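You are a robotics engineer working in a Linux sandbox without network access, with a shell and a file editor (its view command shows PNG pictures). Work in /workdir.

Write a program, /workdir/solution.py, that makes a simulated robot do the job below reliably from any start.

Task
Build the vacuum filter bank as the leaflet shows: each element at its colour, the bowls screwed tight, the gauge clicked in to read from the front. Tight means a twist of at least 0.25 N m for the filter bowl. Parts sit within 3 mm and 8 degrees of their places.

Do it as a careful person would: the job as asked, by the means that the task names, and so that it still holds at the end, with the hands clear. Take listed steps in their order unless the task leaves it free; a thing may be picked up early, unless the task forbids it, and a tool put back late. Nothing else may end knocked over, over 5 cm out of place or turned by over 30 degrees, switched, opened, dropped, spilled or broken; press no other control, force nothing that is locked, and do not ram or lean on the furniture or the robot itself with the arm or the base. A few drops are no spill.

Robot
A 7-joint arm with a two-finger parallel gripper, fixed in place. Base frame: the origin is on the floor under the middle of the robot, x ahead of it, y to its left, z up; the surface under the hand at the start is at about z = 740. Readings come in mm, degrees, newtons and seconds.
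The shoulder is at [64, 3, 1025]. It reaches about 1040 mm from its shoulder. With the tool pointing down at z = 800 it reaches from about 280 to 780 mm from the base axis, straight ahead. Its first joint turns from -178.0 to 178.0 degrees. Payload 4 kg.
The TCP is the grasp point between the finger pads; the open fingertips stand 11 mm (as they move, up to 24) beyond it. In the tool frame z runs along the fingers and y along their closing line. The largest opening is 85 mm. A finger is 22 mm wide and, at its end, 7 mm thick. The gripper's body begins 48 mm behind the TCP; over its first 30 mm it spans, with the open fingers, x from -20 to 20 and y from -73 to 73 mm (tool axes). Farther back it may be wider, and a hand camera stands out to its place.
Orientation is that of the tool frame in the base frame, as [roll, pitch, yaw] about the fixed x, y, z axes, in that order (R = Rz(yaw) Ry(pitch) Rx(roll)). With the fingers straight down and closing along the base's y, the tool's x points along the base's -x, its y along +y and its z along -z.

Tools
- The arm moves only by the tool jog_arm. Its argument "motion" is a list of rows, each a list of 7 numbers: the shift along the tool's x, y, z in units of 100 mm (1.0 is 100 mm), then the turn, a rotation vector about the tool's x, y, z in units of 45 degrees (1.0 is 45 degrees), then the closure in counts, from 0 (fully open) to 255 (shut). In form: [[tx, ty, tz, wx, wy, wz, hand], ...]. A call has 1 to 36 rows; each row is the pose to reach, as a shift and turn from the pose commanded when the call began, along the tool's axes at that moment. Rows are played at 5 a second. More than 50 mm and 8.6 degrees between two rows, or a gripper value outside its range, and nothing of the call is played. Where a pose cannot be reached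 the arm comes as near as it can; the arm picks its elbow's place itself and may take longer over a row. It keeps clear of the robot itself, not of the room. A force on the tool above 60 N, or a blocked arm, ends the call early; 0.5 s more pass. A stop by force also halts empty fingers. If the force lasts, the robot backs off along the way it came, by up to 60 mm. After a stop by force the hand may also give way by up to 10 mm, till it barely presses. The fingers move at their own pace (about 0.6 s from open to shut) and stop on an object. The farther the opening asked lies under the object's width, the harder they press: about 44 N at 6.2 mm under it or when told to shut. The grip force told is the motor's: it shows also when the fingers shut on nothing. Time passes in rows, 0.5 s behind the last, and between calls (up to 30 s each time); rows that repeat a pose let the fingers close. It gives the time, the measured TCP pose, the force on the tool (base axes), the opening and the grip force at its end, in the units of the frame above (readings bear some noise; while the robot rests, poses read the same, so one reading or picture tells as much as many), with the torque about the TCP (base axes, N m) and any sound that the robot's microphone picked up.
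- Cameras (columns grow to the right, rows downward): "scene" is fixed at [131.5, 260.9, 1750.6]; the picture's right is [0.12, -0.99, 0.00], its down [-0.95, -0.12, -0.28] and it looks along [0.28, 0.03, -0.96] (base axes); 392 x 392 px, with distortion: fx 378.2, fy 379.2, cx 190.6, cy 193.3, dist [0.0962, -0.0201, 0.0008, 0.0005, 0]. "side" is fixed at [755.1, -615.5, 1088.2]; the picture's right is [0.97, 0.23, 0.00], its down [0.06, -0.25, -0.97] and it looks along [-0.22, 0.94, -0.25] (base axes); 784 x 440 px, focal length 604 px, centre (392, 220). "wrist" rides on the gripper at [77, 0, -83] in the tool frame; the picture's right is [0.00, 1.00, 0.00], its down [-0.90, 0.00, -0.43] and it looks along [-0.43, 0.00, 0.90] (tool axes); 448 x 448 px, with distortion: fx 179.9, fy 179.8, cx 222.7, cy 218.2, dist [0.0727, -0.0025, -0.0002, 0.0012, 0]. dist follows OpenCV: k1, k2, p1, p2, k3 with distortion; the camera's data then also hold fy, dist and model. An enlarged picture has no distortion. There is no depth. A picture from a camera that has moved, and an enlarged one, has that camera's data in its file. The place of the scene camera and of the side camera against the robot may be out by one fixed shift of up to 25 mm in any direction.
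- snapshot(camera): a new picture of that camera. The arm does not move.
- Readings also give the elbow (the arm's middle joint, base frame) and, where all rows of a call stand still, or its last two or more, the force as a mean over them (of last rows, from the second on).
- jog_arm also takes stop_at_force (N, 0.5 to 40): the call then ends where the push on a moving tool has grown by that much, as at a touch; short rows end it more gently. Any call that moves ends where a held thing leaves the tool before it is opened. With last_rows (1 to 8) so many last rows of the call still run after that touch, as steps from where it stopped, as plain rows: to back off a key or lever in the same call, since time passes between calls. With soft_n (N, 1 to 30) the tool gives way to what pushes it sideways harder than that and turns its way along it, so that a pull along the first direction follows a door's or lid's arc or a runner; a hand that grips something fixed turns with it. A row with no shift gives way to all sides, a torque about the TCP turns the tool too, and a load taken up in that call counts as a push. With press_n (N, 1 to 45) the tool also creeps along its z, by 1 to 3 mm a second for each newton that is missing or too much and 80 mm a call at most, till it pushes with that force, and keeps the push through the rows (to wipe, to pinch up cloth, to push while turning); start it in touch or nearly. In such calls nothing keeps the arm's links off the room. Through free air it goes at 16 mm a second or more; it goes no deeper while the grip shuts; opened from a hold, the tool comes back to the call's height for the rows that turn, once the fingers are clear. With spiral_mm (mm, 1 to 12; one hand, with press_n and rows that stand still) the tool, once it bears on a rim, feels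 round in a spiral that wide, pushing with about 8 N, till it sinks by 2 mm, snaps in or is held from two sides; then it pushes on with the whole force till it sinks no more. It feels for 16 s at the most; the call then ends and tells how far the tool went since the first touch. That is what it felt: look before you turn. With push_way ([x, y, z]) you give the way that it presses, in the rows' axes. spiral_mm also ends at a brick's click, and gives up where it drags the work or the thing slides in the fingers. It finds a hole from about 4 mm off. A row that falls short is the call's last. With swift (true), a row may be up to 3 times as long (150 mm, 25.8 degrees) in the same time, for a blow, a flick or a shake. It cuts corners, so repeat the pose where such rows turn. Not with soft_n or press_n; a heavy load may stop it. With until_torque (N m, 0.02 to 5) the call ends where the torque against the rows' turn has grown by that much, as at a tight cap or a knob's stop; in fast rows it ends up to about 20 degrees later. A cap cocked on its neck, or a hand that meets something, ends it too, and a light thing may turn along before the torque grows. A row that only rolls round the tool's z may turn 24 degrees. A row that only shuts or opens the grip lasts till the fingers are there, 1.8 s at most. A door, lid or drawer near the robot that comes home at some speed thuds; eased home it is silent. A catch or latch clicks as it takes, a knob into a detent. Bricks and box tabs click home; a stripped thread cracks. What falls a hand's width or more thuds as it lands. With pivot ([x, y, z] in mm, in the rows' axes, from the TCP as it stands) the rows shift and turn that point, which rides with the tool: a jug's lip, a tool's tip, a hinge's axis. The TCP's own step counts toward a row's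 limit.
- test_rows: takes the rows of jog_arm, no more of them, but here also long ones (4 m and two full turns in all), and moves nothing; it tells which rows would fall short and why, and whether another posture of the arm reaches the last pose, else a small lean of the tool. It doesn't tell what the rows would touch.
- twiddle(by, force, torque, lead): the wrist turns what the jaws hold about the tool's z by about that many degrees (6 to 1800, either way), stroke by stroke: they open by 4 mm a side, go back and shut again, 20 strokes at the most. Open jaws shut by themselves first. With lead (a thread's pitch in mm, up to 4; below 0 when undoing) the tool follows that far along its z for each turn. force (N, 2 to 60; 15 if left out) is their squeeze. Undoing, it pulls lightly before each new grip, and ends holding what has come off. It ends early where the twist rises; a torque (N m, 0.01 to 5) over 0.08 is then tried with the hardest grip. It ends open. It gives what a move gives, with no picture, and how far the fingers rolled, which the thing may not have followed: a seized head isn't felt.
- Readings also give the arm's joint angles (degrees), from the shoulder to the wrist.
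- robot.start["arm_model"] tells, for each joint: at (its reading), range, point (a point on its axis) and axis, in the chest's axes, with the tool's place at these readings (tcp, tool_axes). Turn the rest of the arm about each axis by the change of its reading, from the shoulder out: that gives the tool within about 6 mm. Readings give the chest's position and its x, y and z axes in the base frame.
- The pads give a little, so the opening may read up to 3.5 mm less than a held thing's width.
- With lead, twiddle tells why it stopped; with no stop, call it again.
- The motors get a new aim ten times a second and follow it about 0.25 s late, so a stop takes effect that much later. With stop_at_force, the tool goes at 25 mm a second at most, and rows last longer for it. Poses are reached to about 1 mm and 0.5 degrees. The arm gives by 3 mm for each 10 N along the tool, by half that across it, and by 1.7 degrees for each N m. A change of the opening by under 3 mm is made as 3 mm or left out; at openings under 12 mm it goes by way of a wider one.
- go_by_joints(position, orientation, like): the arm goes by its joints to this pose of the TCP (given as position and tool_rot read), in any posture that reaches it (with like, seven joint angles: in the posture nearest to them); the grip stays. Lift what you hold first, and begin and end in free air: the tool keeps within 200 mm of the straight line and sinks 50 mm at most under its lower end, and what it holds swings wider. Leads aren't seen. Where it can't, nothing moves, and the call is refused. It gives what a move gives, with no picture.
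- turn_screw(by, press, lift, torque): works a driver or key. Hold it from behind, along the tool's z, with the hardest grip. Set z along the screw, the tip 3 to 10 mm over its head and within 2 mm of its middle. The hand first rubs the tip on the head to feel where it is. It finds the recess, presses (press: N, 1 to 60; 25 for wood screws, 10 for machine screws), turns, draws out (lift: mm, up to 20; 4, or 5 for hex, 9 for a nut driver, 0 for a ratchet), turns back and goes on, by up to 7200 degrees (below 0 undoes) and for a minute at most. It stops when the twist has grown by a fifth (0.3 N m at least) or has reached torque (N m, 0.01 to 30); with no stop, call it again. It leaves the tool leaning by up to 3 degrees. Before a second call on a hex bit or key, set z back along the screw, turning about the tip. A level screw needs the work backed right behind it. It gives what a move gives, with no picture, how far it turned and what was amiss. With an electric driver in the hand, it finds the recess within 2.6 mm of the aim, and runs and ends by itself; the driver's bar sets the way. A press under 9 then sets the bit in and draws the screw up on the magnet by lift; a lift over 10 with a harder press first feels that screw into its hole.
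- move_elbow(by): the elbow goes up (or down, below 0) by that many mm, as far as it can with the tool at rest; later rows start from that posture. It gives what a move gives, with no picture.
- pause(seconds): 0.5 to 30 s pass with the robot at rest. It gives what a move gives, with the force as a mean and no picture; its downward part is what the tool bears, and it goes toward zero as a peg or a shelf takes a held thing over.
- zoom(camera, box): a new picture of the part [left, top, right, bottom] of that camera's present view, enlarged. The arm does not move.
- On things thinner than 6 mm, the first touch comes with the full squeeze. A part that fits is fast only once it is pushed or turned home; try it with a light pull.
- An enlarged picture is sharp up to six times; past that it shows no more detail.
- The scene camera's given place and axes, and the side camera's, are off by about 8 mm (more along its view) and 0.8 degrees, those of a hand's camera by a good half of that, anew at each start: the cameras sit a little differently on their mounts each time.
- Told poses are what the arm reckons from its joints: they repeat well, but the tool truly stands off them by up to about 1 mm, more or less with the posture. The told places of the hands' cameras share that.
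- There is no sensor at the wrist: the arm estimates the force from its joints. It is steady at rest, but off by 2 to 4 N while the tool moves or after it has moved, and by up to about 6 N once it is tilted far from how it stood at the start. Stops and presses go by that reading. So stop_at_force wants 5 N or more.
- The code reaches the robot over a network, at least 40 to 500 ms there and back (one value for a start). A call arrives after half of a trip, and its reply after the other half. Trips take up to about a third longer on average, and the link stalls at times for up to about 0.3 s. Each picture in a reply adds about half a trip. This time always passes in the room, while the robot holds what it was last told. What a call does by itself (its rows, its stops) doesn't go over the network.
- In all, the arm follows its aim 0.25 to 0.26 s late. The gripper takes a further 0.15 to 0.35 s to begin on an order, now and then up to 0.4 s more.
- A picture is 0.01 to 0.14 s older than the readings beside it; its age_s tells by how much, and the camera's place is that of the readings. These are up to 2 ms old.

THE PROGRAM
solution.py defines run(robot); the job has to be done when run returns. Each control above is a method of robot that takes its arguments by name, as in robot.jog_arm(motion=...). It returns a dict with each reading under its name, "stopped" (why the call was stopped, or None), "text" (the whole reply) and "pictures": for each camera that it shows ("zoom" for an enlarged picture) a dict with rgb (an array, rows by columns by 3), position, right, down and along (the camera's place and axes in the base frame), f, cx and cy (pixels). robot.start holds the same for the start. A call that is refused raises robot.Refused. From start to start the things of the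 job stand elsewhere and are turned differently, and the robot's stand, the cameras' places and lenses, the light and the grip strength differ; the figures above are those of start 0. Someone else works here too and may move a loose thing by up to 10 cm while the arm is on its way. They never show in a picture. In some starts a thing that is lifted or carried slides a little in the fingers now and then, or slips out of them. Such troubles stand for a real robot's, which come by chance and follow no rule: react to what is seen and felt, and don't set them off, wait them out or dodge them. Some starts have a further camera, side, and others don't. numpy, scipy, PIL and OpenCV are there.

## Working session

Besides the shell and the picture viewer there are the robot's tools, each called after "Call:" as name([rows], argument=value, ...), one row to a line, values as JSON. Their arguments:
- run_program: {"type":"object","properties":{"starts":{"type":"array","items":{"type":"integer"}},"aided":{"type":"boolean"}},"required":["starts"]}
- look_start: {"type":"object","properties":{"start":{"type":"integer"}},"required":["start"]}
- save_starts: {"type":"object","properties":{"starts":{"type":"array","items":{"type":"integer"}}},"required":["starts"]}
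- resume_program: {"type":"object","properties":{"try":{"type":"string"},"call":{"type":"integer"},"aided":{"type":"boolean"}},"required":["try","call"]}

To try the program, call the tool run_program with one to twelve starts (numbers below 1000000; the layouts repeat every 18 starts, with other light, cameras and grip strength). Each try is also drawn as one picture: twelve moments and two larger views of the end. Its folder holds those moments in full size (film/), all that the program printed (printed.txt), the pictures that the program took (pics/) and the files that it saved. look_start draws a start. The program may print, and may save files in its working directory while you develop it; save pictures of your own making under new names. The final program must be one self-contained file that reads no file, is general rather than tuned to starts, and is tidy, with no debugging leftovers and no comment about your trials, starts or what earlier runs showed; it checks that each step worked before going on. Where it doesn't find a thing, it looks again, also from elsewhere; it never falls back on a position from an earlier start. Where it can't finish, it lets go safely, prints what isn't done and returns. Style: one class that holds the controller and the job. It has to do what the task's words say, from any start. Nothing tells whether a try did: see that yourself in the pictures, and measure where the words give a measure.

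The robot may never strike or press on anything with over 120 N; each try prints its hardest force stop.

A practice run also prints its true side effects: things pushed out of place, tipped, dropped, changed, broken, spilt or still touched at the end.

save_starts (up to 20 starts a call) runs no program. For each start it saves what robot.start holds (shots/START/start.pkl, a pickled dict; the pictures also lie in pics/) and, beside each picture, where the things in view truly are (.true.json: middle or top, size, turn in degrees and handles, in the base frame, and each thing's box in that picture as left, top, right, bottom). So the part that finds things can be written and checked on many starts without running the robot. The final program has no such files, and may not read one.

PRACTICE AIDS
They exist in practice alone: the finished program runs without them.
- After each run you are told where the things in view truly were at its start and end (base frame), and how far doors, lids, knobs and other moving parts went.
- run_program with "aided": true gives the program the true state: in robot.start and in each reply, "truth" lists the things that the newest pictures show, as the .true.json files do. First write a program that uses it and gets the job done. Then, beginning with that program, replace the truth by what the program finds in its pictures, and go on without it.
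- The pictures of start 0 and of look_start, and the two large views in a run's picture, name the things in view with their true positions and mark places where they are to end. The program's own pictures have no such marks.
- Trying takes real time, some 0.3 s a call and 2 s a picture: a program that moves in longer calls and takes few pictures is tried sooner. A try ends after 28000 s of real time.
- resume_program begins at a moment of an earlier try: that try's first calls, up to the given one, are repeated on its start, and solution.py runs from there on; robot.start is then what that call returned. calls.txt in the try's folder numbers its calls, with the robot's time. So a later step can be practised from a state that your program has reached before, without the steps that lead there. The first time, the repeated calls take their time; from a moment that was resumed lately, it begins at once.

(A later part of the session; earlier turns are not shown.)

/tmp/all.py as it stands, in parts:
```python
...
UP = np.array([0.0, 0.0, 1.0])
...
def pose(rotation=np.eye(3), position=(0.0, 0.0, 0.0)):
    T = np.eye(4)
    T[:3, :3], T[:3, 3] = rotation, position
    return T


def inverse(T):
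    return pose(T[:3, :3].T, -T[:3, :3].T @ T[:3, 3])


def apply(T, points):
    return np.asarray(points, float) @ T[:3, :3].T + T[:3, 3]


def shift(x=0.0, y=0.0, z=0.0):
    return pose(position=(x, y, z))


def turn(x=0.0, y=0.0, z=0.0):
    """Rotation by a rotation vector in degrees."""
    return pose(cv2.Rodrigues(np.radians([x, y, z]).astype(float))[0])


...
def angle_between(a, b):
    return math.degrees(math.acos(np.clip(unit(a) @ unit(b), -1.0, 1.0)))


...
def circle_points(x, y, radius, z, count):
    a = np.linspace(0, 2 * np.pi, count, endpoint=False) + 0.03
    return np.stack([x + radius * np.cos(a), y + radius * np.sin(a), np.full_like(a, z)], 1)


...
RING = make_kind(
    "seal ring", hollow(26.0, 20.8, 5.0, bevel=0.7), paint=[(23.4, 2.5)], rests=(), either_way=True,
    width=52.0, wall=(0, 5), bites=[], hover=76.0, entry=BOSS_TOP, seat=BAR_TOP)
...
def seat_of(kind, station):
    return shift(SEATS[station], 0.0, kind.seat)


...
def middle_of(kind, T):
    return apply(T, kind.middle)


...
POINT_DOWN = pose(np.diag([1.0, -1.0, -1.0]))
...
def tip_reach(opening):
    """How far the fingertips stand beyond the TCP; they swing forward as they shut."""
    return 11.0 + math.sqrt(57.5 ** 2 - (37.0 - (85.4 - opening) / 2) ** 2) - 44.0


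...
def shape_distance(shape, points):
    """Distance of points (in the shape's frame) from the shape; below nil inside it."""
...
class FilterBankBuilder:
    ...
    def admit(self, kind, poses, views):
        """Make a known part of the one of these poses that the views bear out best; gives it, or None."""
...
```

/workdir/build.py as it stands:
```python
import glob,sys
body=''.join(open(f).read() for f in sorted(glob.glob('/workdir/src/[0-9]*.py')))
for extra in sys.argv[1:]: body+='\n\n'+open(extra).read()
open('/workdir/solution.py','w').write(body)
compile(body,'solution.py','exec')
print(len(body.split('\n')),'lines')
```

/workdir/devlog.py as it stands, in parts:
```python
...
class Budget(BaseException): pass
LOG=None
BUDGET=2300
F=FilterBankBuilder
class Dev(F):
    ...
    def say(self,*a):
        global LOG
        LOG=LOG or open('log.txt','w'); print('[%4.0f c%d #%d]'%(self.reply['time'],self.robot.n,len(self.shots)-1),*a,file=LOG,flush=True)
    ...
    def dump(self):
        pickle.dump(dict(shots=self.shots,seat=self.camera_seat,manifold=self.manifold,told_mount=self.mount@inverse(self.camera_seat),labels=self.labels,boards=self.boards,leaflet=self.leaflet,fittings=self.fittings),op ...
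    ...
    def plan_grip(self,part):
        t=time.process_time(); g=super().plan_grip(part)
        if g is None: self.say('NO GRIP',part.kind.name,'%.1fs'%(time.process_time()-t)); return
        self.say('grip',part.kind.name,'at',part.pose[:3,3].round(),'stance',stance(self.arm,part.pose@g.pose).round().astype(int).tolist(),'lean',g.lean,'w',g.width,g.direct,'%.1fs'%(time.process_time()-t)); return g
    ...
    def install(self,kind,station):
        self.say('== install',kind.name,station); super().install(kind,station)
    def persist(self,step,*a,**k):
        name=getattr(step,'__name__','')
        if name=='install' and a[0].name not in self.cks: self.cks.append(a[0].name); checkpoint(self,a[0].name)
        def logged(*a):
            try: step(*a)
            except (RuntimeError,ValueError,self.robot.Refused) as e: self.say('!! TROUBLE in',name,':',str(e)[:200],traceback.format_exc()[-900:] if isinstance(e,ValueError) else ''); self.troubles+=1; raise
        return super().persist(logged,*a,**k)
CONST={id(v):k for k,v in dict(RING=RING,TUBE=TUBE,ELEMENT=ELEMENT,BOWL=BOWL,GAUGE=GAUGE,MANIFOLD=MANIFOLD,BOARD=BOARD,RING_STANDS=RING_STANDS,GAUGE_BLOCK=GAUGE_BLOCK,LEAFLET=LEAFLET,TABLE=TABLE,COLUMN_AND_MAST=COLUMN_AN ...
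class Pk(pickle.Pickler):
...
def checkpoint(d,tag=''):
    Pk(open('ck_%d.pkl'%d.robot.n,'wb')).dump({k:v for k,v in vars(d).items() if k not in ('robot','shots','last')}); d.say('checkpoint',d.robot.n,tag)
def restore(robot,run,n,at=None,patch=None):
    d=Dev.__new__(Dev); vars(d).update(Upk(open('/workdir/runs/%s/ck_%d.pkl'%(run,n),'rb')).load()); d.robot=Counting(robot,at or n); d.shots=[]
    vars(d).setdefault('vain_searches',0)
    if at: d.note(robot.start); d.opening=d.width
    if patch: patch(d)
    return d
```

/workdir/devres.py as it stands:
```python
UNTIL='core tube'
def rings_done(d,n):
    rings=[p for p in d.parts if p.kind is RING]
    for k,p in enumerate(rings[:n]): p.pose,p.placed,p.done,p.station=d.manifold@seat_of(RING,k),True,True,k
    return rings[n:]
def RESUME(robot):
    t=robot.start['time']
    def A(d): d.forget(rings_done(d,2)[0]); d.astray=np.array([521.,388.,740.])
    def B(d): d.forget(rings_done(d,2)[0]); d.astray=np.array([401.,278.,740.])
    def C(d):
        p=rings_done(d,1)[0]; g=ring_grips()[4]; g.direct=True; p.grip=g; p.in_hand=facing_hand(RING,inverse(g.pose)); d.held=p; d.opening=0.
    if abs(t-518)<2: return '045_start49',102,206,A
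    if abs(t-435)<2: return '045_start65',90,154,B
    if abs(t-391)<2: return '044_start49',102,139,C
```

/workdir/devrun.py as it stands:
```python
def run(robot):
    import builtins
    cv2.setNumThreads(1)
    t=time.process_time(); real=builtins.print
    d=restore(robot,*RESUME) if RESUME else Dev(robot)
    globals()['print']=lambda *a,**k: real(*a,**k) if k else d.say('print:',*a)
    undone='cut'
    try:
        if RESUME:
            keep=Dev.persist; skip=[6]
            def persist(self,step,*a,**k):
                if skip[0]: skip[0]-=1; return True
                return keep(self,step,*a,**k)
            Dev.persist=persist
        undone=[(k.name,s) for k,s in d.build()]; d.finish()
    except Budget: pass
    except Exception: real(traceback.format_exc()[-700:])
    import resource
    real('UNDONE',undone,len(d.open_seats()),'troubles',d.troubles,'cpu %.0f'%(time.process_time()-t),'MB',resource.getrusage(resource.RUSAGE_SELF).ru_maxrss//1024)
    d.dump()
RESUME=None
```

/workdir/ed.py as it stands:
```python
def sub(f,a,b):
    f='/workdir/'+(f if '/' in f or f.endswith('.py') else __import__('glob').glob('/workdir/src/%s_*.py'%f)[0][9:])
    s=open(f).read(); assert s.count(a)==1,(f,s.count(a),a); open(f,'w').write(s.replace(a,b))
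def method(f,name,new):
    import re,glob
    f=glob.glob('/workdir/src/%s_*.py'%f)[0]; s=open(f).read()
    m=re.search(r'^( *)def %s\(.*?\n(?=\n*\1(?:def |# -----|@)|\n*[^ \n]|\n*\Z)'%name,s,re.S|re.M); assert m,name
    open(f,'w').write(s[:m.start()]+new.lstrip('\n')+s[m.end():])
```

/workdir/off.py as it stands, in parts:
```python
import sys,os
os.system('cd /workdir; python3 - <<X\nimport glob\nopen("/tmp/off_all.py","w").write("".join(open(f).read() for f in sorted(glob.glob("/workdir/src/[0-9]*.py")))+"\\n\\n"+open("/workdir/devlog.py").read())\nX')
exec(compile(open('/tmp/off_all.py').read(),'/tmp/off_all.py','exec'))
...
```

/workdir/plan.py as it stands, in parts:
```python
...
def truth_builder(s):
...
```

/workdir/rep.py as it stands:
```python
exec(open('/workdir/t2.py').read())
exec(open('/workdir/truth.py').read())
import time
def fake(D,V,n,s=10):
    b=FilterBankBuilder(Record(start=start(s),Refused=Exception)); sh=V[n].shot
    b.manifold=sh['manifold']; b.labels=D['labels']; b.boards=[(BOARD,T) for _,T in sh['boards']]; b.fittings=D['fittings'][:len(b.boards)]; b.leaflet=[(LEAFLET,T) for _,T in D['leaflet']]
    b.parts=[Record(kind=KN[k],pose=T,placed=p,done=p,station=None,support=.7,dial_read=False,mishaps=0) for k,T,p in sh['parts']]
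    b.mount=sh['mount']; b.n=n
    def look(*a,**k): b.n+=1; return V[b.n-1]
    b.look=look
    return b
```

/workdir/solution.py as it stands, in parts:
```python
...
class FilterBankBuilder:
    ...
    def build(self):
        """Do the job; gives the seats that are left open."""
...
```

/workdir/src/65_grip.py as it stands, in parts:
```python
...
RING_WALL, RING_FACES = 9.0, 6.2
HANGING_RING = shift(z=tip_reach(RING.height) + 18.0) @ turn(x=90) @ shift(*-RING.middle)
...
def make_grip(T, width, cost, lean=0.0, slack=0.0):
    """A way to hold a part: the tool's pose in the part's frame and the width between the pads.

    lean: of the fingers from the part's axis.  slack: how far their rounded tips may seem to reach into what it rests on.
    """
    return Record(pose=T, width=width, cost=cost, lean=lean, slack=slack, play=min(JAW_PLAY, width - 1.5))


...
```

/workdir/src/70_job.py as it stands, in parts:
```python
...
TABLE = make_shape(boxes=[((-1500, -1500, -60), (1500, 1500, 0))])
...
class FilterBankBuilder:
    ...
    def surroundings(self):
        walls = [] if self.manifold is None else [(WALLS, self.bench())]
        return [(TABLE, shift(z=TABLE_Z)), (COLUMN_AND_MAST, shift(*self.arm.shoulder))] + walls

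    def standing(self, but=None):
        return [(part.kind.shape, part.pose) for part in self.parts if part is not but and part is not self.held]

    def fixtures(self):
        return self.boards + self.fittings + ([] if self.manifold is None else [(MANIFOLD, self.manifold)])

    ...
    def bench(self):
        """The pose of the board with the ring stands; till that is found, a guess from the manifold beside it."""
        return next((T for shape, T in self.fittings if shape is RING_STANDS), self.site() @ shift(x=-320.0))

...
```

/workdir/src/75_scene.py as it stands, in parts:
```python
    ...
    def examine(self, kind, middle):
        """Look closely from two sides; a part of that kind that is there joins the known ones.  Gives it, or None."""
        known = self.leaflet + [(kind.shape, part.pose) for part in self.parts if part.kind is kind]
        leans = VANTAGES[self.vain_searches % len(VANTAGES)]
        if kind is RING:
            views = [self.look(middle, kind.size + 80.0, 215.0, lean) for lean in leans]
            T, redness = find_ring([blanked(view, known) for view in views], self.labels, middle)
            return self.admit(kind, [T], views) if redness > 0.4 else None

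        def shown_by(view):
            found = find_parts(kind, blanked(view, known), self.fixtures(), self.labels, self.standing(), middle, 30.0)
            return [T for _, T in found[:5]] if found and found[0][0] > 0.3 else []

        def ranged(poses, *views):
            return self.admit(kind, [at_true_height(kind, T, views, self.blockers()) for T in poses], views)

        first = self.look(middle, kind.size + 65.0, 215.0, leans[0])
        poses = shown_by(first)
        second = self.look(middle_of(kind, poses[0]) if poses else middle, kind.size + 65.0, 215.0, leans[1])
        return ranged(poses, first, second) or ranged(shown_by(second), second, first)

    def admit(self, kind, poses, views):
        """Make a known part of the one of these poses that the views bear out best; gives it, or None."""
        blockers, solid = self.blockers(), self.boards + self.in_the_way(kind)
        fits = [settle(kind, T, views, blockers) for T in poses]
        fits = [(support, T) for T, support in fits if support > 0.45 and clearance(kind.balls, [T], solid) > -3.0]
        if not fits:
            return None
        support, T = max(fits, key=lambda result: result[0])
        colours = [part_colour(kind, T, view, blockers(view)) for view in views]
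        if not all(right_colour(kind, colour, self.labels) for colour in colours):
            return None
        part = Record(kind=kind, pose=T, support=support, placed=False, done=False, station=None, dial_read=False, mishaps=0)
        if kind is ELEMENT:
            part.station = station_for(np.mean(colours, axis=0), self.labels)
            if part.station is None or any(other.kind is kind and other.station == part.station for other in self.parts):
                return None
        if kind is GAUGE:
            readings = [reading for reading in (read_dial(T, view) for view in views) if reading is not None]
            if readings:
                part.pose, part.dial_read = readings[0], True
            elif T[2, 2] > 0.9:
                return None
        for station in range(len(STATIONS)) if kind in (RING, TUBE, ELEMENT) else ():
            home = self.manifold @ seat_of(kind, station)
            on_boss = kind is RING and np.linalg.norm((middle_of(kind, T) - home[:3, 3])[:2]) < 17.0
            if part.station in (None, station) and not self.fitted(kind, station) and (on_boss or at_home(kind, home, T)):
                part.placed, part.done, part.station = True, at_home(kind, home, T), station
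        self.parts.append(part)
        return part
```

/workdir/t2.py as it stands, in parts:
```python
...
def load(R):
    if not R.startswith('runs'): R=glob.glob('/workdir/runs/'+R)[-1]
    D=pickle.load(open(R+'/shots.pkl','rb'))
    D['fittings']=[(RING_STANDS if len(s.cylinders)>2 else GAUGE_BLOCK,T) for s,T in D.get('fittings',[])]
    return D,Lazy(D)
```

```bash
cd /workdir && head -3 devrun.py; python3 - <<'EOF'
exec(open('/workdir/ed.py').read())
sub('devrun.py',"d=restore(robot,*RESUME) if RESUME else Dev(robot)","d=restore(robot,*RESUME(robot)) if RESUME else Dev(robot)")
sub('devlog.py',"        self.say('== install',kind.name,station); super().install(kind,station)","""        if kind.name==UNTIL: raise Budget()
        self.say('== install',kind.name,station); super().install(kind,station)""")
sub('devlog.py',"        if name=='install' and a[0].name not in self.cks: self.cks.append(a[0].name); checkpoint(self,a[0].name)","        if name=='install': checkpoint(self,a[0].name)")
sub('devlog.py',"; d.say('checkpoint',d.robot.n,tag)","")
sub('devlog.py',"BUDGET=2300","BUDGET=2300\nUNTIL=None")
sub('devlog.py',"CONST={id(v):k for k,v in dict(","CONST={id(v):k for k,v in dict(HANGING_RING=HANGING_RING,")
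EOF
python3 build.py devlog.py devrun.py devres.py; python3 -c "import solution"
```

```text
def run(robot):
    import builtins
    cv2.setNumThreads(1)
2232 lines
```

Call:
resume_program(try="045_start49", call=206)

```text
start 49: the program ran to its end; ended at 559 s after 23 calls; force stops 0; side effects: none; picture: runs/046_start49/film.png
truly, at the start (base frame, mm): filter manifold middle [485.0, 427.0, 770.0], turned -47.0 degrees; seal ring middle [125.0, 627.0, 760.0], turned 135.0 degrees; core tube middle [146.0, 537.0, 773.0], turned -110.0 degrees; white filter element middle [342.0, 622.0, 769.0], turned -122.0 degrees; seal ring middle [185.0, 567.0, 760.0], turned 135.0 degrees; core tube middle [219.0, 609.0, 773.0], turned -111.0 degrees; yellow filter element middle [206.0, 749.0, 769.0], turned 52.0 degrees; seal ring middle [245.0, 507.0, 760.0], turned 135.0 degrees; core tube middle [303.0, 356.0, 765.0], turned -17.0 degrees; green filter element middle [289.0, 670.0, 769.0], turned 135.0 degrees; filter bowl middle [637.0, 261.0, 782.0], turned 137.0 degrees; filter bowl middle [698.0, 203.0, 782.0], turned 137.0 degrees; filter bowl middle [760.0, 144.0, 782.0], turned 137.0 degrees; vacuum gauge middle [649.0, 153.0, 765.0], turned -146.0 degrees
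truly, at the end (base frame, mm): filter manifold middle [485.0, 426.0, 770.0], turned -47.0 degrees; seal ring middle [417.0, 500.0, 772.0], turned -90.0 degrees; core tube middle [146.0, 537.0, 773.0], turned -110.0 degrees; white filter element middle [342.0, 622.0, 769.0], turned -122.0 degrees; seal ring middle [468.0, 443.0, 772.0], turned 151.0 degrees; core tube middle [218.0, 609.0, 773.0], turned -111.0 degrees; yellow filter element middle [206.0, 749.0, 769.0], turned 52.0 degrees; seal ring middle [521.0, 387.0, 772.0], turned 147.0 degrees; core tube middle [303.0, 356.0, 765.0], turned -17.0 degrees; green filter element middle [288.0, 670.0, 769.0], turned 135.0 degrees; filter bowl middle [637.0, 261.0, 782.0], turned 137.0 degrees; filter bowl middle [698.0, 203.0, 782.0], turned 137.0 degrees; filter bowl middle [760.0, 144.0, 782.0], turned 137.0 degrees; vacuum gauge middle [649.0, 153.0, 765.0], turned -146.0 degrees; leaflet middle [684.0, 596.0, 873.0], turned -49.0 degrees; parts board middle [661.0, 163.0, 751.0], turned -43.0 degrees
UNDONE cut 10 troubles 0 cpu 1 MB 124
```

```bash
cd /workdir && cut -c1-200 runs/046_start49/log.txt
```

```text
[ 518 c206 #-1] forget seal ring
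[ 518 c206 #-1] == install seal ring 2
[ 518 c206 #-1] survey begins {} [521. 388. 740.]
[ 527 c212 #2] examine seal ring [520. 388. 760.] -> ([518.1, 387.3, 781.5], 'tilt', 23.5, 0.87, 2, True, False)
[ 527 c212 #2] survey: boards [(True, array([232., 615.])), (False, array([661., 163.]))] lacking [0, 0, 0, 0, 0]
[ 527 c212 #2] == install seal ring 2
[ 527 c212 #2] centre_ring [[-0.13, -0.38, 0.92], [-0.98, -2.88, 9.55]]
[ 532 c214 #3] track 0.85 [0.1, -0.4, -0.2] [0.0, -0.0, -0.0]
[ 557 c227 #3]    ! [518.9, 387.8, 842.7] F [-1.2, 0.3, -0.3] w 43.2 stopped in row 3: the held thing left the tool; the commanded pose is now the measured one
[ 559 c229 #4] track 0.9 [-0.1, -0.8, -0.1] [0.0, -0.0, -0.4]
[ 559 c229 #4] measure seal ring 2 True 0.74 [-0.1, -0.2, -0.3] [-0.2, 0.2, -0.0]
```

Call:
resume_program(try="045_start65", call=154)

```text
start 65: the program ran to its end; ended at 508 s after 29 calls; force stops 0; side effects: none; picture: runs/047_start65/film.png
truly, at the start (base frame, mm): filter manifold middle [479.0, -3.0, 770.0], turned -89.0 degrees; seal ring middle [382.0, 405.0, 760.0], turned 90.0 degrees; core tube middle [290.0, 297.0, 765.0], turned -68.0 degrees; white filter element middle [533.0, 265.0, 769.0], turned -103.0 degrees; seal ring middle [382.0, 320.0, 760.0], turned 90.0 degrees; core tube middle [483.0, 351.0, 773.0], turned -33.0 degrees; yellow filter element middle [536.0, 374.0, 769.0], turned -161.0 degrees; seal ring middle [382.0, 235.0, 760.0], turned 90.0 degrees; core tube middle [483.0, 259.0, 773.0], turned -172.0 degrees; green filter element middle [528.0, 320.0, 769.0], turned 90.0 degrees; filter bowl middle [494.0, -214.0, 782.0], turned 91.0 degrees; filter bowl middle [495.0, -299.0, 782.0], turned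 91.0 degrees; filter bowl middle [496.0, -384.0, 782.0], turned 91.0 degrees; vacuum gauge middle [390.0, -301.0, 768.0], turned -89.0 degrees; parts board middle [448.0, 320.0, 750.0], turned -90.0 degrees; leaflet middle [770.0, 37.0, 873.0], turned -93.0 degrees
truly, at the end (base frame, mm): filter manifold middle [479.0, -3.0, 770.0], turned -89.0 degrees; seal ring middle [478.0, 98.0, 772.0], turned -130.0 degrees; core tube middle [290.0, 297.0, 765.0], turned -68.0 degrees; white filter element middle [533.0, 265.0, 769.0], turned -103.0 degrees; seal ring middle [480.0, -55.0, 772.0], turned 3.0 degrees; core tube middle [483.0, 351.0, 773.0], turned -33.0 degrees; yellow filter element middle [536.0, 374.0, 769.0], turned -161.0 degrees; seal ring middle [479.0, 22.0, 772.0], turned -124.0 degrees; core tube middle [483.0, 259.0, 773.0], turned -172.0 degrees; green filter element middle [528.0, 320.0, 769.0], turned 90.0 degrees; filter bowl middle [494.0, -214.0, 782.0], turned 91.0 degrees; filter bowl middle [495.0, -299.0, 782.0], turned 91.0 degrees; filter bowl middle [496.0, -384.0, 782.0], turned 91.0 degrees; vacuum gauge middle [390.0, -301.0, 768.0], turned -89.0 degrees; parts board middle [440.0, -300.0, 751.0], turned -89.0 degrees; leaflet middle [770.0, 37.0, 873.0], turned -93.0 degrees
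UNDONE cut 10 troubles 0 cpu 3 MB 125
```

Call:
resume_program(try="044_start49", call=139)

```text
start 49: the program ran to its end; ended at 505 s after 53 calls; force stops 0; side effects: none; picture: runs/048_start49/film.png
truly, at the start (base frame, mm): filter manifold middle [485.0, 427.0, 770.0], turned -47.0 degrees; seal ring middle [125.0, 627.0, 760.0], turned 135.0 degrees; core tube middle [146.0, 537.0, 773.0], turned -110.0 degrees; white filter element middle [342.0, 622.0, 769.0], turned -122.0 degrees; seal ring middle [185.0, 567.0, 760.0], turned 135.0 degrees; core tube middle [219.0, 609.0, 773.0], turned -111.0 degrees; yellow filter element middle [206.0, 749.0, 769.0], turned 52.0 degrees; seal ring middle [245.0, 507.0, 760.0], turned 135.0 degrees; core tube middle [303.0, 356.0, 765.0], turned -17.0 degrees; green filter element middle [289.0, 670.0, 769.0], turned 135.0 degrees; filter bowl middle [637.0, 261.0, 782.0], turned 137.0 degrees; filter bowl middle [698.0, 203.0, 782.0], turned 137.0 degrees; filter bowl middle [760.0, 144.0, 782.0], turned 137.0 degrees; vacuum gauge middle [649.0, 153.0, 765.0], turned -146.0 degrees
truly, at the end (base frame, mm): filter manifold middle [485.0, 427.0, 770.0], turned -47.0 degrees; seal ring middle [417.0, 501.0, 772.0], turned -91.0 degrees; core tube middle [146.0, 536.0, 773.0], turned -110.0 degrees; white filter element middle [342.0, 622.0, 769.0], turned -122.0 degrees; seal ring middle [521.0, 389.0, 772.0], turned 116.0 degrees; core tube middle [218.0, 608.0, 773.0], turned -111.0 degrees; yellow filter element middle [205.0, 748.0, 769.0], turned 52.0 degrees; seal ring middle [468.0, 445.0, 772.0], turned 124.0 degrees; core tube middle [303.0, 356.0, 765.0],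 turned -17.0 degrees; green filter element middle [288.0, 670.0, 769.0], turned 135.0 degrees; filter bowl middle [637.0, 261.0, 782.0], turned 137.0 degrees; filter bowl middle [698.0, 203.0, 782.0], turned 137.0 degrees; filter bowl middle [760.0, 144.0, 782.0], turned 137.0 degrees; vacuum gauge middle [649.0, 153.0, 765.0], turned -146.0 degrees; leaflet middle [684.0, 596.0, 873.0], turned -49.0 degrees; parts board middle [661.0, 163.0, 751.0], turned -43.0 degrees
UNDONE cut 10 troubles 1 cpu 6 MB 119
```

```bash
cd /workdir && cut -c1-200 runs/047_start65/log.txt; echo; cut -c1-200 runs/048_start49/log.txt | head -40
```

```text
[ 435 c154 #-1] forget seal ring
[ 435 c154 #-1] == install seal ring 2
[ 435 c154 #-1] survey begins {} [401. 278. 740.]
[ 446 c160 #2] examine seal ring [394. 258. 760.] -> ([393.8, 259.1, 773.9], 'tilt', 89.4, 0.47, None, False, False)
[ 446 c160 #2] survey: boards [(True, array([448., 320.])), (False, array([ 440., -299.]))] lacking [0, 0, 0, 0, 0]
[ 446 c160 #2] grip seal ring at [393. 257. 774.] stance [35, 415, 802, 47, -42, 104] lean 0.0 w 9.0 True 0.0s
[ 458 c163 #3] confirm 0.76 [-0.4, -0.3, 0.0]
[ 467 c167 #4] ref moved 0.65 [0.19, 0.17, -0.03] w 8.8 37.4
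[ 485 c172 #5] hold 0.75 foot moved [-0.95, -0.49, 1.54] y -18.99 swing [1.6, -2.4, -3.1] w 8.8 37.8
[ 485 c172 #5] track 0.9 [0.4, 0.1, -0.3] [0.0, 0.0, 0.1]
[ 488 c174 #6] hold 0.79 foot moved [0.3, 0.05, -0.37] y -18.94 swing [-0.1, 0.4, 0.1] w 8.8 37.8
[ 488 c174 #6] track 0.9 [0.1, -0.1, 0.2] [0.0, -0.0, 0.0]
[ 505 c181 #6]    ! [479.8, -55.6, 796.5] F [0.4, -0.5, 0.6] w 43.8 stopped in row 15: TOUCH
[ 507 c183 #7] track 0.87 [-0.0, 0.1, -0.4] [-0.0, -0.0, -0.1]
[ 507 c183 #7] measure seal ring 2 True 0.54 [-0.3, 0.1, -0.8] [1.0, -0.2, 0.0]

[ 391 c139 #-1] == install seal ring 1
[ 396 c140 #-1] !! TROUBLE in install : the seal ring has swung round in the hand 
[ 396 c140 #-1] print: trouble: the seal ring has swung round in the hand
[ 398 c141 #-1] == install seal ring 1
[ 398 c141 #-1] set_down seal ring
[ 408 c144 #-1]    ! [325.7, 427.3, 799.3] F [1.6, 0.2, -1.0] w 5.1 stopped in row 5: TOUCH
[ 412 c146 #-1] forget seal ring
[ 418 c150 #1] examine seal ring [296. 433. 760.] -> ([310.0, 423.2, 742.5], 'tilt', 0.0, 0.87, None, False, False)
[ 418 c150 #1] survey begins {} [296.27769694 432.43458213 740.        ]
[ 418 c150 #1] survey: boards [(True, array([232., 615.])), (False, array([661., 163.]))] lacking [0, 0, 0, 0, 0]
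[ 418 c150 #1] grip seal ring at [245. 508. 757.] stance [73, 521, 777, -26, -18, 35] lean 0.0 w 9.0 True 0.4s
[ 423 c152 #2] confirm 0.87 [-0.6, -0.6, -0.0]
[ 433 c156 #3] ref moved 0.64 [1.3, 1.23, 0.38] w 8.7 28.1
[ 440 c159 #4] hold 0.76 foot moved [0.35, -0.04, -0.4] y 18.91 swing [-0.5, 0.6, -3.8] w 8.7 28.4
[ 440 c159 #4] track 0.85 [0.1, 0.0, -0.2] [0.0, -0.0, 0.1]
[ 442 c161 #5] hold 0.8 foot moved [0.04, -0.05, -0.12] y 18.86 swing [-0.1, 0.1, -0.1] w 8.7 27.8
[ 442 c161 #5] track 0.86 [0.0, -0.0, -0.2] [0.0, -0.0, -0.0]
[ 462 c171 #6] track 0.83 [-0.2, -0.4, 0.2] [0.0, -0.0, -0.0]
[ 462 c171 #6] measure seal ring 1 True 0.42 [-0.2, -0.2, -1.0] [-0.3, 0.2, -0.0]
[ 462 c171 #6] == install seal ring 2
[ 462 c171 #6] grip seal ring at [310. 423. 740.] stance [62, 489, 765, 0, 0, 5] lean 0.0 w 9.0 True 0.8s
[ 466 c173 #7] confirm 0.88 [-0.1, 0.4, -0.0]
[ 476 c177 #8] ref moved 0.72 [1.23, -0.16, -0.27] w 7.5 28.0
[ 484 c180 #9] hold 0.67 foot moved [-0.06, 0.12, 0.31] y 21.79 swing [-0.1, -0.1, 0.3] w 7.5 27.6
[ 484 c180 #9] track 0.8 [0.3, 0.3, -0.0] [-0.0, -0.0, -0.1]
[ 487 c182 #10] hold 0.71 foot moved [-0.12, 0.11, 0.25] y 21.88 swing [-0.3, 0.1, 0.3] w 7.5 27.6
[ 487 c182 #10] track 0.77 [-0.2, -0.1, -0.0] [-0.0, -0.0, -0.0]
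[ 505 c192 #11] track 0.85 [0.2, -0.3, -0.3] [0.0, 0.0, 0.0]
[ 505 c192 #11] measure seal ring 2 True 0.49 [-0.1, -0.1, -1.0] [0.7, -0.6, 0.0]
```

```bash
cd /workdir && python3 - <<'EOF'
exec(open('/workdir/ed.py').read())
sub('75','return self.admit(kind, [T], views) if redness > 0.4 else None','return self.admit(kind, [T], views, 0.3) if redness > 0.4 else None')
sub('75','def admit(self, kind, poses, views):','def admit(self, kind, poses, views, least=0.45):')
sub('75','if support > 0.45 and clearance','if support > least and clearance')
EOF
cat > mcr.py <<'EOF'
__name__='x'
exec(open('/workdir/plan.py').read())
from scipy.optimize import minimize
cv2.setNumThreads(1)
rng=np.random.default_rng(int(sys.argv[1]))
wall=circle_points(0,0,23.4,2.5,36)
def rest(b,xy,but):
    things=[(s,inverse(T)) for s,T in b.surroundings()[:1]+b.fixtures()+b.standing(but) if s is TABLE or np.linalg.norm(T[:2,3]-xy)<260]
    def P(v): return shift(*v[:3])@turn(v[3],v[4])@shift(z=-2.5)
    def gaps(v):
        p=apply(P(v),wall); return np.min([shape_distance(s,apply(Ti,p)) for s,Ti in things],0)-2.5
    v=np.array([*xy,800.,*rng.normal(0,12,2)])
    while gaps(v).min()>0.5: v[2]-=max(gaps(v).min()*.9,.3)
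    if gaps(v).min()<-1: return None
    sc=np.array([1,1,1,2.5,2.5])
    for _ in range(12):
        v0=v.copy()
        f=lambda d:d[2]+0.25*np.sqrt(d[0]**2+d[1]**2+.01)+2*(np.minimum(gaps(v0+d*sc),0)**2).sum()+.02*d@d
        v=v0+minimize(f,np.zeros(5),method='BFGS',options=dict(maxiter=12)).x*sc
        if v0[2]-v[2]<.05: break
    return P(v)
out=[]
for s in rng.integers(0,18,int(sys.argv[2])):
    b=truth_builder(int(s)); rings=[p for p in b.parts if p.kind is RING]; k=rng.integers(3)
    for j in range(k): rings[j].pose=b.manifold@seat_of(RING,j); rings[j].placed=True
    p=rings[k]; a=p.pose[:2,3]; e=(b.manifold@seat_of(RING,k))[:2,3]
    xy=a+(e-a)*rng.random()**1.5+rng.normal(0,25,2)
    T=rest(b,xy,p)
    if T is None: continue
    p.pose=T; onboss=min(np.linalg.norm(middle_of(RING,T)[:2]-(b.manifold@seat_of(RING,j))[:2,3]) for j in range(3))<17
    g=b.plan_grip(p); helps=None
    if g is None:
        known=b.parts; b.parts=[q for q in known if q.kind is RING]; helps=b.plan_grip(p) is not None; b.parts=known
    print(s,k,'board',apply(inverse(b.bench()),middle_of(RING,T)).round(),'man',apply(inverse(b.manifold),middle_of(RING,T)).round(),'tilt',round(angle_between(T[:3,2],UP)),'onboss' if onboss else ('style %d'%g.style if g else 'NOGRIP helps %s'%helps),flush=True)
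    if g is None and not onboss: out.append((int(s),int(k),T))
pickle.dump(out,open('/tmp/nogrip_%s.pkl'%sys.argv[1],'wb'))
EOF
(timeout 500 python3 mcr.py 1 120 > /tmp/m1.txt 2>&1 & timeout 500 python3 mcr.py 2 120 > /tmp/m2.txt 2>&1; wait); cat /tmp/m1.txt /tmp/m2.txt | awk '{print $(NF-1), $NF}' | sort | uniq -c | sort -rn | head -20; grep -h NOGRIP /tmp/m1.txt /tmp/m2.txt | head -50
```

```text
     57 style 1
     52 style 4
     27 style 2
     26 style 5
     25 style 0
     22 style 3
     12 helps False
      7 22 onboss
      2 helps True
17 1 board [264. -63.   9.] man [-60. -57.   9.] tilt 17 NOGRIP helps False
4 0 board [ -2. -63.  25.] man [-324.  -42.   25.] tilt 0 NOGRIP helps False
13 1 board [ -2. -68.  17.] man [-309. -126.   17.] tilt 2 NOGRIP helps False
1 0 board [166.  14.  22.] man [-137.  -31.   22.] tilt 37 NOGRIP helps True
14 0 board [219.  63.  18.] man [-92.  49.  18.] tilt 42 NOGRIP helps False
3 2 board [194. -72.   8.] man [-122.  -57.    8.] tilt 14 NOGRIP helps False
7 0 board [-33. -61.  19.] man [-342.  -96.   19.] tilt 21 NOGRIP helps False
0 1 board [ -0. -69.  17.] man [-302. -117.   17.] tilt 2 NOGRIP helps False
9 0 board [222. -52.   8.] man [93. 62.  8.] tilt 14 NOGRIP helps False
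8 0 board [ 86. -66.  17.] man [-217.  -97.   17.] tilt 0 NOGRIP helps False
1 0 board [170.  65.  20.] man [-142.   20.   20.] tilt 48 NOGRIP helps True
15 0 board [174. -53.   7.] man [-137.  -58.    7.] tilt 11 NOGRIP helps False
12 2 board [187. -68.   7.] man [-133.  -57.    7.] tilt 11 NOGRIP helps False
10 0 board [207. -49.   9.] man [-100.  -57.    9.] tilt 17 NOGRIP helps False
```

```bash
cd /workdir && cat > /tmp/t6.py <<'EOF'
__name__='x'
exec(open('/workdir/plan.py').read())
cases=pickle.load(open('/tmp/nogrip_1.pkl','rb'))+pickle.load(open('/tmp/nogrip_2.pkl','rb'))
def by_wall(side, tilt, depth):
    return (shift(z=RING.height / 2) @ POINT_DOWN @ shift(y=23.3 * side) @ turn(x=tilt * side)
            @ shift(y=-1.5 * side, z=depth - tip_reach(RING_WALL)))
S=[(-14,2.2,.5),(-14,3.5,.5),(-25,3.5,.5),(14,2.2,.5),(16,4,2),(0,1.2,.5)]
for s,k,T in cases:
    b=truth_builder(int(s)); rings=[p for p in b.parts if p.kind is RING]
    for j in range(k): rings[j].pose=b.manifold@seat_of(RING,j); rings[j].placed=True
    p=rings[k]; p.pose=T; row=[]
    for tilt,depth,slack in S:
        ring_grips=lambda:[make_grip(by_wall(side,tilt,depth),RING_WALL,0,slack=slack) for side in (-1,1)]
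        row.append(int(b.plan_grip(p) is not None))
    print(s,apply(inverse(b.manifold),middle_of(RING,T)).round(),round(angle_between(T[:3,2],UP)),row)
EOF
python3 /tmp/t6.py
```

```text
17 [-60. -57.   9.] 17 [0, 0, 0, 0, 0, 0]
4 [-324.  -42.   25.] 0 [0, 0, 0, 1, 1, 1]
13 [-309. -126.   17.] 2 [0, 0, 0, 0, 0, 0]
1 [-137.  -31.   22.] 37 [0, 0, 0, 0, 0, 1]
14 [-92.  49.  18.] 42 [0, 0, 0, 0, 0, 0]
3 [-122.  -57.    8.] 14 [0, 0, 0, 0, 0, 1]
7 [-342.  -96.   19.] 21 [0, 0, 0, 1, 1, 0]
0 [-302. -117.   17.] 2 [0, 0, 0, 0, 0, 0]
9 [93. 62.  8.] 14 [1, 0, 0, 0, 0, 0]
8 [-217.  -97.   17.] 0 [0, 0, 0, 0, 0, 0]
1 [-142.   20.   20.] 48 [0, 0, 0, 0, 0, 0]
15 [-137.  -58.    7.] 11 [0, 0, 0, 1, 1, 1]
12 [-133.  -57.    7.] 11 [0, 0, 0, 1, 1, 1]
10 [-100.  -57.    9.] 17 [0, 0, 0, 0, 0, 0]
```

```bash
cd /workdir && cat src/30_edges.py; cat build.py; python3 build.py; awk 'length>120' solution.py | wc -l; awk 'length>125' solution.py | wc -l;  awk 'length>130' solution.py | wc -l
```

```text
# ---------------------------------------------------------------- shapes and their edges

def circle_points(x, y, radius, z, count):
    a = np.linspace(0, 2 * np.pi, count, endpoint=False) + 0.03
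    return np.stack([x + radius * np.cos(a), y + radius * np.sin(a), np.full_like(a, z)], 1)


def box_points(low, high, spacing):
    grid = np.stack(np.meshgrid(*(np.linspace(a, b, 1 + math.ceil(abs(b - a) / spacing)) for a, b in zip(low, high))), -1)
    grid = grid.reshape(-1, 3)
    return grid[(np.isclose(grid, low) | np.isclose(grid, high)).any(1)]


def rectangle(x0, x1, y0, y1, z):
    corners = [(x0, y0, z), (x1, y0, z), (x1, y1, z), (x0, y1, z)]
    return list(zip(corners, corners[1:] + corners[:1]))


def make_shape(cylinders=(), circles=(), boxes=(), lines=(), glass=(), dome=None, bore=0.0):
    """A rigid shape, by what shows in pictures.

    cylinders and glass (which hides nothing): (x, y, radius, bottom, top), upright.
    circles: (x, y, radius, z).  boxes: (low corner, high corner).  lines: (from, to).
    dome: a rounded shoulder round the z axis (radius, z and size of the rounding).
    bore: the radius of a hole along the z axis that can be seen through.
    """
    points, tangents = [np.zeros((0, 3))], [np.zeros((0, 3))]
    for x, y, r, z in circles:
        points.append(circle_points(x, y, r, z, 24 if r < 7.3 else 36 if r < 14 else 56))
        tangents.append(np.cross(UP, points[-1] - (x, y, z)) / r)
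    for start, end in lines:
        start, end = np.array(start, float), np.array(end, float)
        length = np.linalg.norm(end - start)
        f = np.linspace(0.08, 0.92, 6 if length < 32 else 14 if length < 130 else 30)[:, None]
        points.append(start + f * (end - start))
        tangents.append(np.tile(unit(end - start), (len(f), 1)))
    cylinders, glass = (np.array(c, float).reshape(-1, 5) for c in (cylinders, glass))
    boxes = np.array(boxes, float).reshape(-1, 2, 3)
    corners = np.concatenate([boxes.reshape(-1, 3)] + [[(x - r, y - r, bottom), (x + r, y + r, top)]
                                                       for x, y, r, bottom, top in (*cylinders, *glass)])
    return Record(points=np.concatenate(points), tangents=np.concatenate(tangents), cylinders=cylinders, glass=glass,
                  boxes=boxes, dome=dome, bore=bore, bounds=np.array([corners.min(0), corners.max(0)]))


def hidden_by(shape, points, eye, grow=-0.3):
    """Which points have the shape between them and the eye (all in the shape's frame)."""
    ray = eye - points
    ray = np.where(np.abs(ray) < 1e-9, 1e-9, ray)
    hidden = np.zeros(len(points), bool)
    for x, y, r, bottom, top in shape.cylinders:
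        a, b = (bottom - grow - points[:, 2]) / ray[:, 2], (top + grow - points[:, 2]) / ray[:, 2]
        enter, leave = np.maximum(np.minimum(a, b), 0.0), np.minimum(np.maximum(a, b), 1.0)
        flat = points[:, :2] - (x, y)
        nearest = -(flat * ray[:, :2]).sum(1) / (ray[:, :2] ** 2).sum(1)
        passed = np.stack([np.minimum(np.maximum(nearest, enter), leave), enter, leave])
        radii = np.linalg.norm(flat + passed[..., None] * ray[:, :2], axis=2)
        hidden |= (enter < leave) & (radii[0] < r + grow) & (radii.max(0) > shape.bore - grow)
    for low, high in shape.boxes:
        a, b = (low - grow - points) / ray, (high + grow - points) / ray
        hidden |= np.maximum(np.minimum(a, b).max(1), 0.0) < np.minimum(np.maximum(a, b).min(1), 1.0)
    return hidden


def outline(shape, eye):
    """The shape's edge points and tangents, with its silhouettes, and which of them the eye sees."""
    points, tangents = [shape.points], [shape.tangents]
    for x, y, r, bottom, top in np.concatenate([shape.cylinders, shape.glass]):
        if top - bottom < 8.5:
            continue
        to_eye = eye[:2] - (x, y)
        distance = np.linalg.norm(to_eye)
        z = np.linspace(bottom + 1.5, top - 1.5, 5 if top - bottom < 25 else 14)
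        for side in (-1, 1):
            a = math.atan2(to_eye[1], to_eye[0]) + side * math.acos(min(1.0, r / max(distance, 1e-6)))
            reach = r if distance > r + 0.1 * abs(eye[2]) else 0.0
            points.append(np.stack([np.full_like(z, x + reach * math.cos(a)),
                                    np.full_like(z, y + reach * math.sin(a)), z], 1))
            tangents.append(np.tile(UP if reach else 0 * UP, (len(z), 1)))
    if shape.dome:
        r, z, size = shape.dome
        out = circle_points(0, 0, 1, 0, 56)
        to_eye = eye - (r + size / 2) * out - (z + size / 2) * UP
        slope = np.arctan(-(to_eye * out).sum(1) / np.where(to_eye[:, 2] == 0, 1e-9, to_eye[:, 2]))[:, None]
        points.append((r + size * np.cos(slope)) * out + (z + size * np.sin(slope)) * UP)
        tangents.append(np.cross(UP, out) * (slope > 0))
    points, tangents = np.concatenate(points), np.concatenate(tangents)
    return points, tangents, tangents.any(1) & ~hidden_by(shape, points, eye)


def unhidden(view, points, blockers):
    """Which base-frame points lie in the picture with none of the blockers (shape, pose) before them."""
    pixels = project(view, points)
    seen = inside(view, pixels) & (sample(view.open, pixels) > 0.5)
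    for shape, T in blockers:
        back = inverse(T)
        seen[seen] = ~hidden_by(shape, apply(back, points[seen]), apply(back, view.camera[:3, 3]), grow=0.3)
    return seen


def visible_edges(shape, T, view, blockers=()):
    """Base-frame points and tangents of a placed shape's edges that show in a view, and their share."""
    points, tangents, seen = outline(shape, apply(inverse(T), view.camera[:3, 3]))
    points, tangents = apply(T, points[seen]), tangents[seen] @ T[:3, :3].T
    seen = unhidden(view, points, blockers)
    return points[seen], tangents[seen], seen.mean() if len(seen) else 0.0


def pixels_per_mm(view, points):
    return view.focal[0] / np.linalg.norm(points - view.camera[:3, 3], axis=-1)


def edge_normals(view, points, tangents):
    """Pixels of base-frame edge points and the edges' normals in the picture."""
    pixels = project(view, points)
    along = unit(project(view, points + 0.2 * tangents) - pixels)
    return pixels, np.stack([-along[:, 1], along[:, 0]], 1)


def nearest_edges(view, pixels, normals, reach):
    """Search along each normal, up to reach pixels, for an edge that runs the same way.

    Gives the offsets of the edges found and a weight for each, from 0 to 1.
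    """
    steps = np.arange(-math.ceil(reach) - 1, math.ceil(reach) + 1.1, 0.5)
    along = np.stack([normals[:, 1], -normals[:, 0]], 1)
    grid = (pixels[:, None, None] + steps[None, :, None, None] * normals[:, None, None]
            + np.array([-1.5, 0.0, 1.5])[None, None, :, None] * along[:, None, None])
    gx, gy = sample(view.gx, grid).mean(2), sample(view.gy, grid).mean(2)
    across = np.linalg.norm(gx * normals[:, None, :1] + gy * normals[:, None, 1:], axis=2)
    askew = np.linalg.norm(gx * along[:, None, :1] + gy * along[:, None, 1:], axis=2)
    left, mid, right = across[:, :-2], across[:, 1:-1], across[:, 2:]
    quality = mid ** 2 / (mid ** 2 + 8 * askew[:, 1:-1] ** 2 + view.faint ** 2)
    merit = np.where((mid >= left) & (mid > right), quality * mid ** 0.3, 0.0)
    merit *= np.exp(-0.5 * (steps[1:-1] / (0.7 * reach)) ** 2)
    at = np.arange(len(pixels)), merit.argmax(1)
    bend = np.minimum(left[at] - 2 * mid[at] + right[at], -1e-6)
    offsets = steps[1:-1][at[1]] + 0.25 * np.clip((left[at] - right[at]) / bend, -1, 1)
    return offsets, np.where(merit[at] > 0, quality[at], 0.0)


def match_edges(shape, T, view, blockers, reach):
    """Pair a placed shape's edge points with edges of the picture up to reach mm away."""
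    points, tangents, share = visible_edges(shape, T, view, blockers)
    if len(points) < 4:
        return None
    pixels, normals = edge_normals(view, points, tangents)
    scale = pixels_per_mm(view, points)
    offsets, weights = nearest_edges(view, pixels, normals, float(np.clip(reach * scale.mean(), 2.0, 40.0)))
    return Record(view=view, points=points, normals=normals, found=pixels + offsets[:, None] * normals,
                  offsets=offsets, weights=weights, scale=scale, share=share)


def misfit(match, points, camera=None):
    """Distances (mm) of points from the picture's edges that they were paired with."""
    return ((project(match.view, points, camera) - match.found) * match.normals).sum(1) / match.scale


def robust_step(residuals, weights, spread, offset, width):
    """One robust Gauss-Newton step for residuals(step), with a prior of that spread on offset + step."""
    r = residuals(np.zeros(len(spread)))
    J = np.stack([(residuals(step) - r) / 0.01 for step in 0.01 * np.eye(len(spread))], 1)
    prior, step = 1.0 / np.square(spread), np.zeros(len(spread))
    for soft in (2.0 * width, width, width):
        w = weights / (1 + ((r + J @ step) / soft) ** 2) / max(0.6, width) ** 2
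        step = -np.linalg.solve(J.T @ (J * w[:, None]) + np.diag(prior), J.T @ (w * r) + prior * offset)
    return step


def fit(shape, T, views, spread, reaches, blockers=lambda view: (), pivot=(0.0, 0.0, 0.0)):
    """Move a pose till the shape's edges lie on those of the views.

    spread: how far it may be off, as x, y, z (mm) and turns about these axes (degrees) through pivot.
    """
    middle = apply(T, pivot)

    def mover(v):
        return shift(*(middle + v[:3])) @ turn(*v[3:]) @ shift(*-middle)

    state = np.zeros(6)
    for reach in reaches:
        matches = [match_edges(shape, mover(state) @ T, view, blockers(view), reach) for view in views]
        matches = [match for match in matches if match]
        if not matches:
            break
        undo = inverse(mover(state))

        def residuals(step):
            change = mover(state + step) @ undo
            return np.concatenate([misfit(match, apply(change, match.points)) for match in matches])

        width = max(0.3 * reach, 0.4 / matches[0].scale.mean())
        state = state + robust_step(residuals, np.concatenate([m.weights for m in matches]), spread, state, width)
    return mover(state) @ T


def edge_support(shape, T, view, blockers=(), tolerance=0.6):
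    """How well the picture bears out a placed shape's edges, from 0 to 1.

    Edges of every direction have to be there, and a good share of the shape has to be in view.
    """
    match = match_edges(shape, T, view, blockers, 1.5 * tolerance)
    if match is None:
        return 0.0
    borne = match.weights * np.exp(-0.5 * (match.offsets / np.maximum(tolerance * match.scale, 1.1)) ** 2)
    by_direction = np.linalg.solve(match.normals.T @ match.normals + np.eye(2), (match.normals.T * borne) @ match.normals)
    return float((borne.mean() + np.linalg.eigvals(by_direction).real.min()) / 2 * min(1.0, match.share / 0.6))


def blanked(view, things):
    """A copy of a view in which the places of these shapes are left out."""
    free = view.open.copy()
    for shape, T in things:
        pieces = [box_points(low, high, 40.0) for low, high in shape.boxes]
        pieces += [np.concatenate([circle_points(x, y, r, z, 16) for z in (bottom, top)])
                   for x, y, r, bottom, top in (*shape.cylinders, *shape.glass)]
        for points in (apply(T, piece) for piece in pieces):
            points = points[apply(inverse(view.camera), points)[:, 2] > 20.0]
            if len(points):
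                hull = cv2.convexHull(project(view, points).round().astype(np.int32))
                cv2.fillConvexPoly(free, hull, 0.0)
                cv2.polylines(free, [hull], True, 0.0, int(min(3 + 2 * pixels_per_mm(view, points.mean(0)), 15)))
    return Record(**{**vars(view), "open": free})


def direction_map(view, blur):
    """Per pixel, the direction of the edge there as a unit vector of the doubled angle; nil where flat."""
    xx, yy, xy = ((a * b).sum(2) for a, b in ((view.gx, view.gx), (view.gy, view.gy), (view.gx, view.gy)))
    field = np.dstack([xx - yy, 2 * xy]) * (view.open / (xx + yy + (1.5 * view.faint) ** 2))[..., None]
    field = cv2.GaussianBlur(field, (0, 0), blur)
    return np.pad((field[..., 0] + 1j * field[..., 1]).astype(np.complex64), 1)


def search(shape, attitudes, places, view, field, count, apart):
    """Try the shape in each attitude (a pose) at each place; gives the best poses that are apart."""
    if not len(places):
        return []
    eye, axes = view.camera[:3, 3], view.camera[:3, :3]
    cell = 0.22 * np.linalg.norm(places.mean(0) - eye)
    cells = np.unique(np.floor((places[:, :2] - places[:, :2].min(0)) / cell), axis=0, return_inverse=True)[1].ravel()
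    scores = np.zeros((len(attitudes), len(places)), np.float32)
    for members in (np.flatnonzero(cells == k) for k in range(cells.max() + 1)):
        middle = places[members].mean(0)
        moves = ((places[members] - middle) @ axes).astype(np.float32)[:, None]
        for k, attitude in enumerate(attitudes):
            T = shift(*middle) @ attitude
            points, tangents, seen = outline(shape, apply(inverse(T), eye))
            chosen = np.flatnonzero(seen)[::1 + seen.sum() // 100]
            points = apply(T, points[chosen])
            normals = edge_normals(view, points, tangents[chosen] @ T[:3, :3].T)[1]
            v = ((points - eye) @ axes).astype(np.float32) + moves
            depth = np.maximum(v[..., 2], 1.0)
            column, row = (np.clip(v[..., i] / depth * float(view.focal[i]) + float(view.centre[i] + 1.5),
                                   0, int(view.size[i]) + 1).astype(np.int32) for i in (0, 1))
            wanted = ((normals[:, 0] - 1j * normals[:, 1]) ** 2).astype(np.complex64)
            main = (wanted * wanted.sum().conjugate()).real > 0
            halves = np.stack([wanted * half / max(half.sum(), 8) for half in (main, ~main)], 1).astype(np.complex64)
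            borne = (field.take(row * field.shape[1] + column) @ halves).real
            scores[k, members] = borne.mean(1) + borne.min(1)
    found, turns = [], np.array([a[:3, :3] for a in attitudes])
    for _ in range(count):
        k, at = np.unravel_index(scores.argmax(), scores.shape)
        if scores[k, at] <= 0:
            break
        found.append((float(scores[k, at]), shift(*places[at]) @ attitudes[k]))
        alike = np.einsum("nij,ij->n", turns, turns[k]) > 1 + 2 * math.cos(math.radians(35))
        scores[np.ix_(alike, np.linalg.norm(places - places[at], axis=1) < apart)] = 0
    return found
import glob,sys
body=''.join(open(f).read() for f in sorted(glob.glob('/workdir/src/[0-9]*.py')))
for extra in sys.argv[1:]: body+='\n\n'+open(extra).read()
open('/workdir/solution.py','w').write(body)
compile(body,'solution.py','exec')
print(len(body.split('\n')),'lines')
2076 lines
45
13
1
```

```bash
cd /workdir && python3 build.py devlog.py devrun.py && cp solution.py /tmp/sol_049.py && python3 -c "import solution"
```

```text
2216 lines
```

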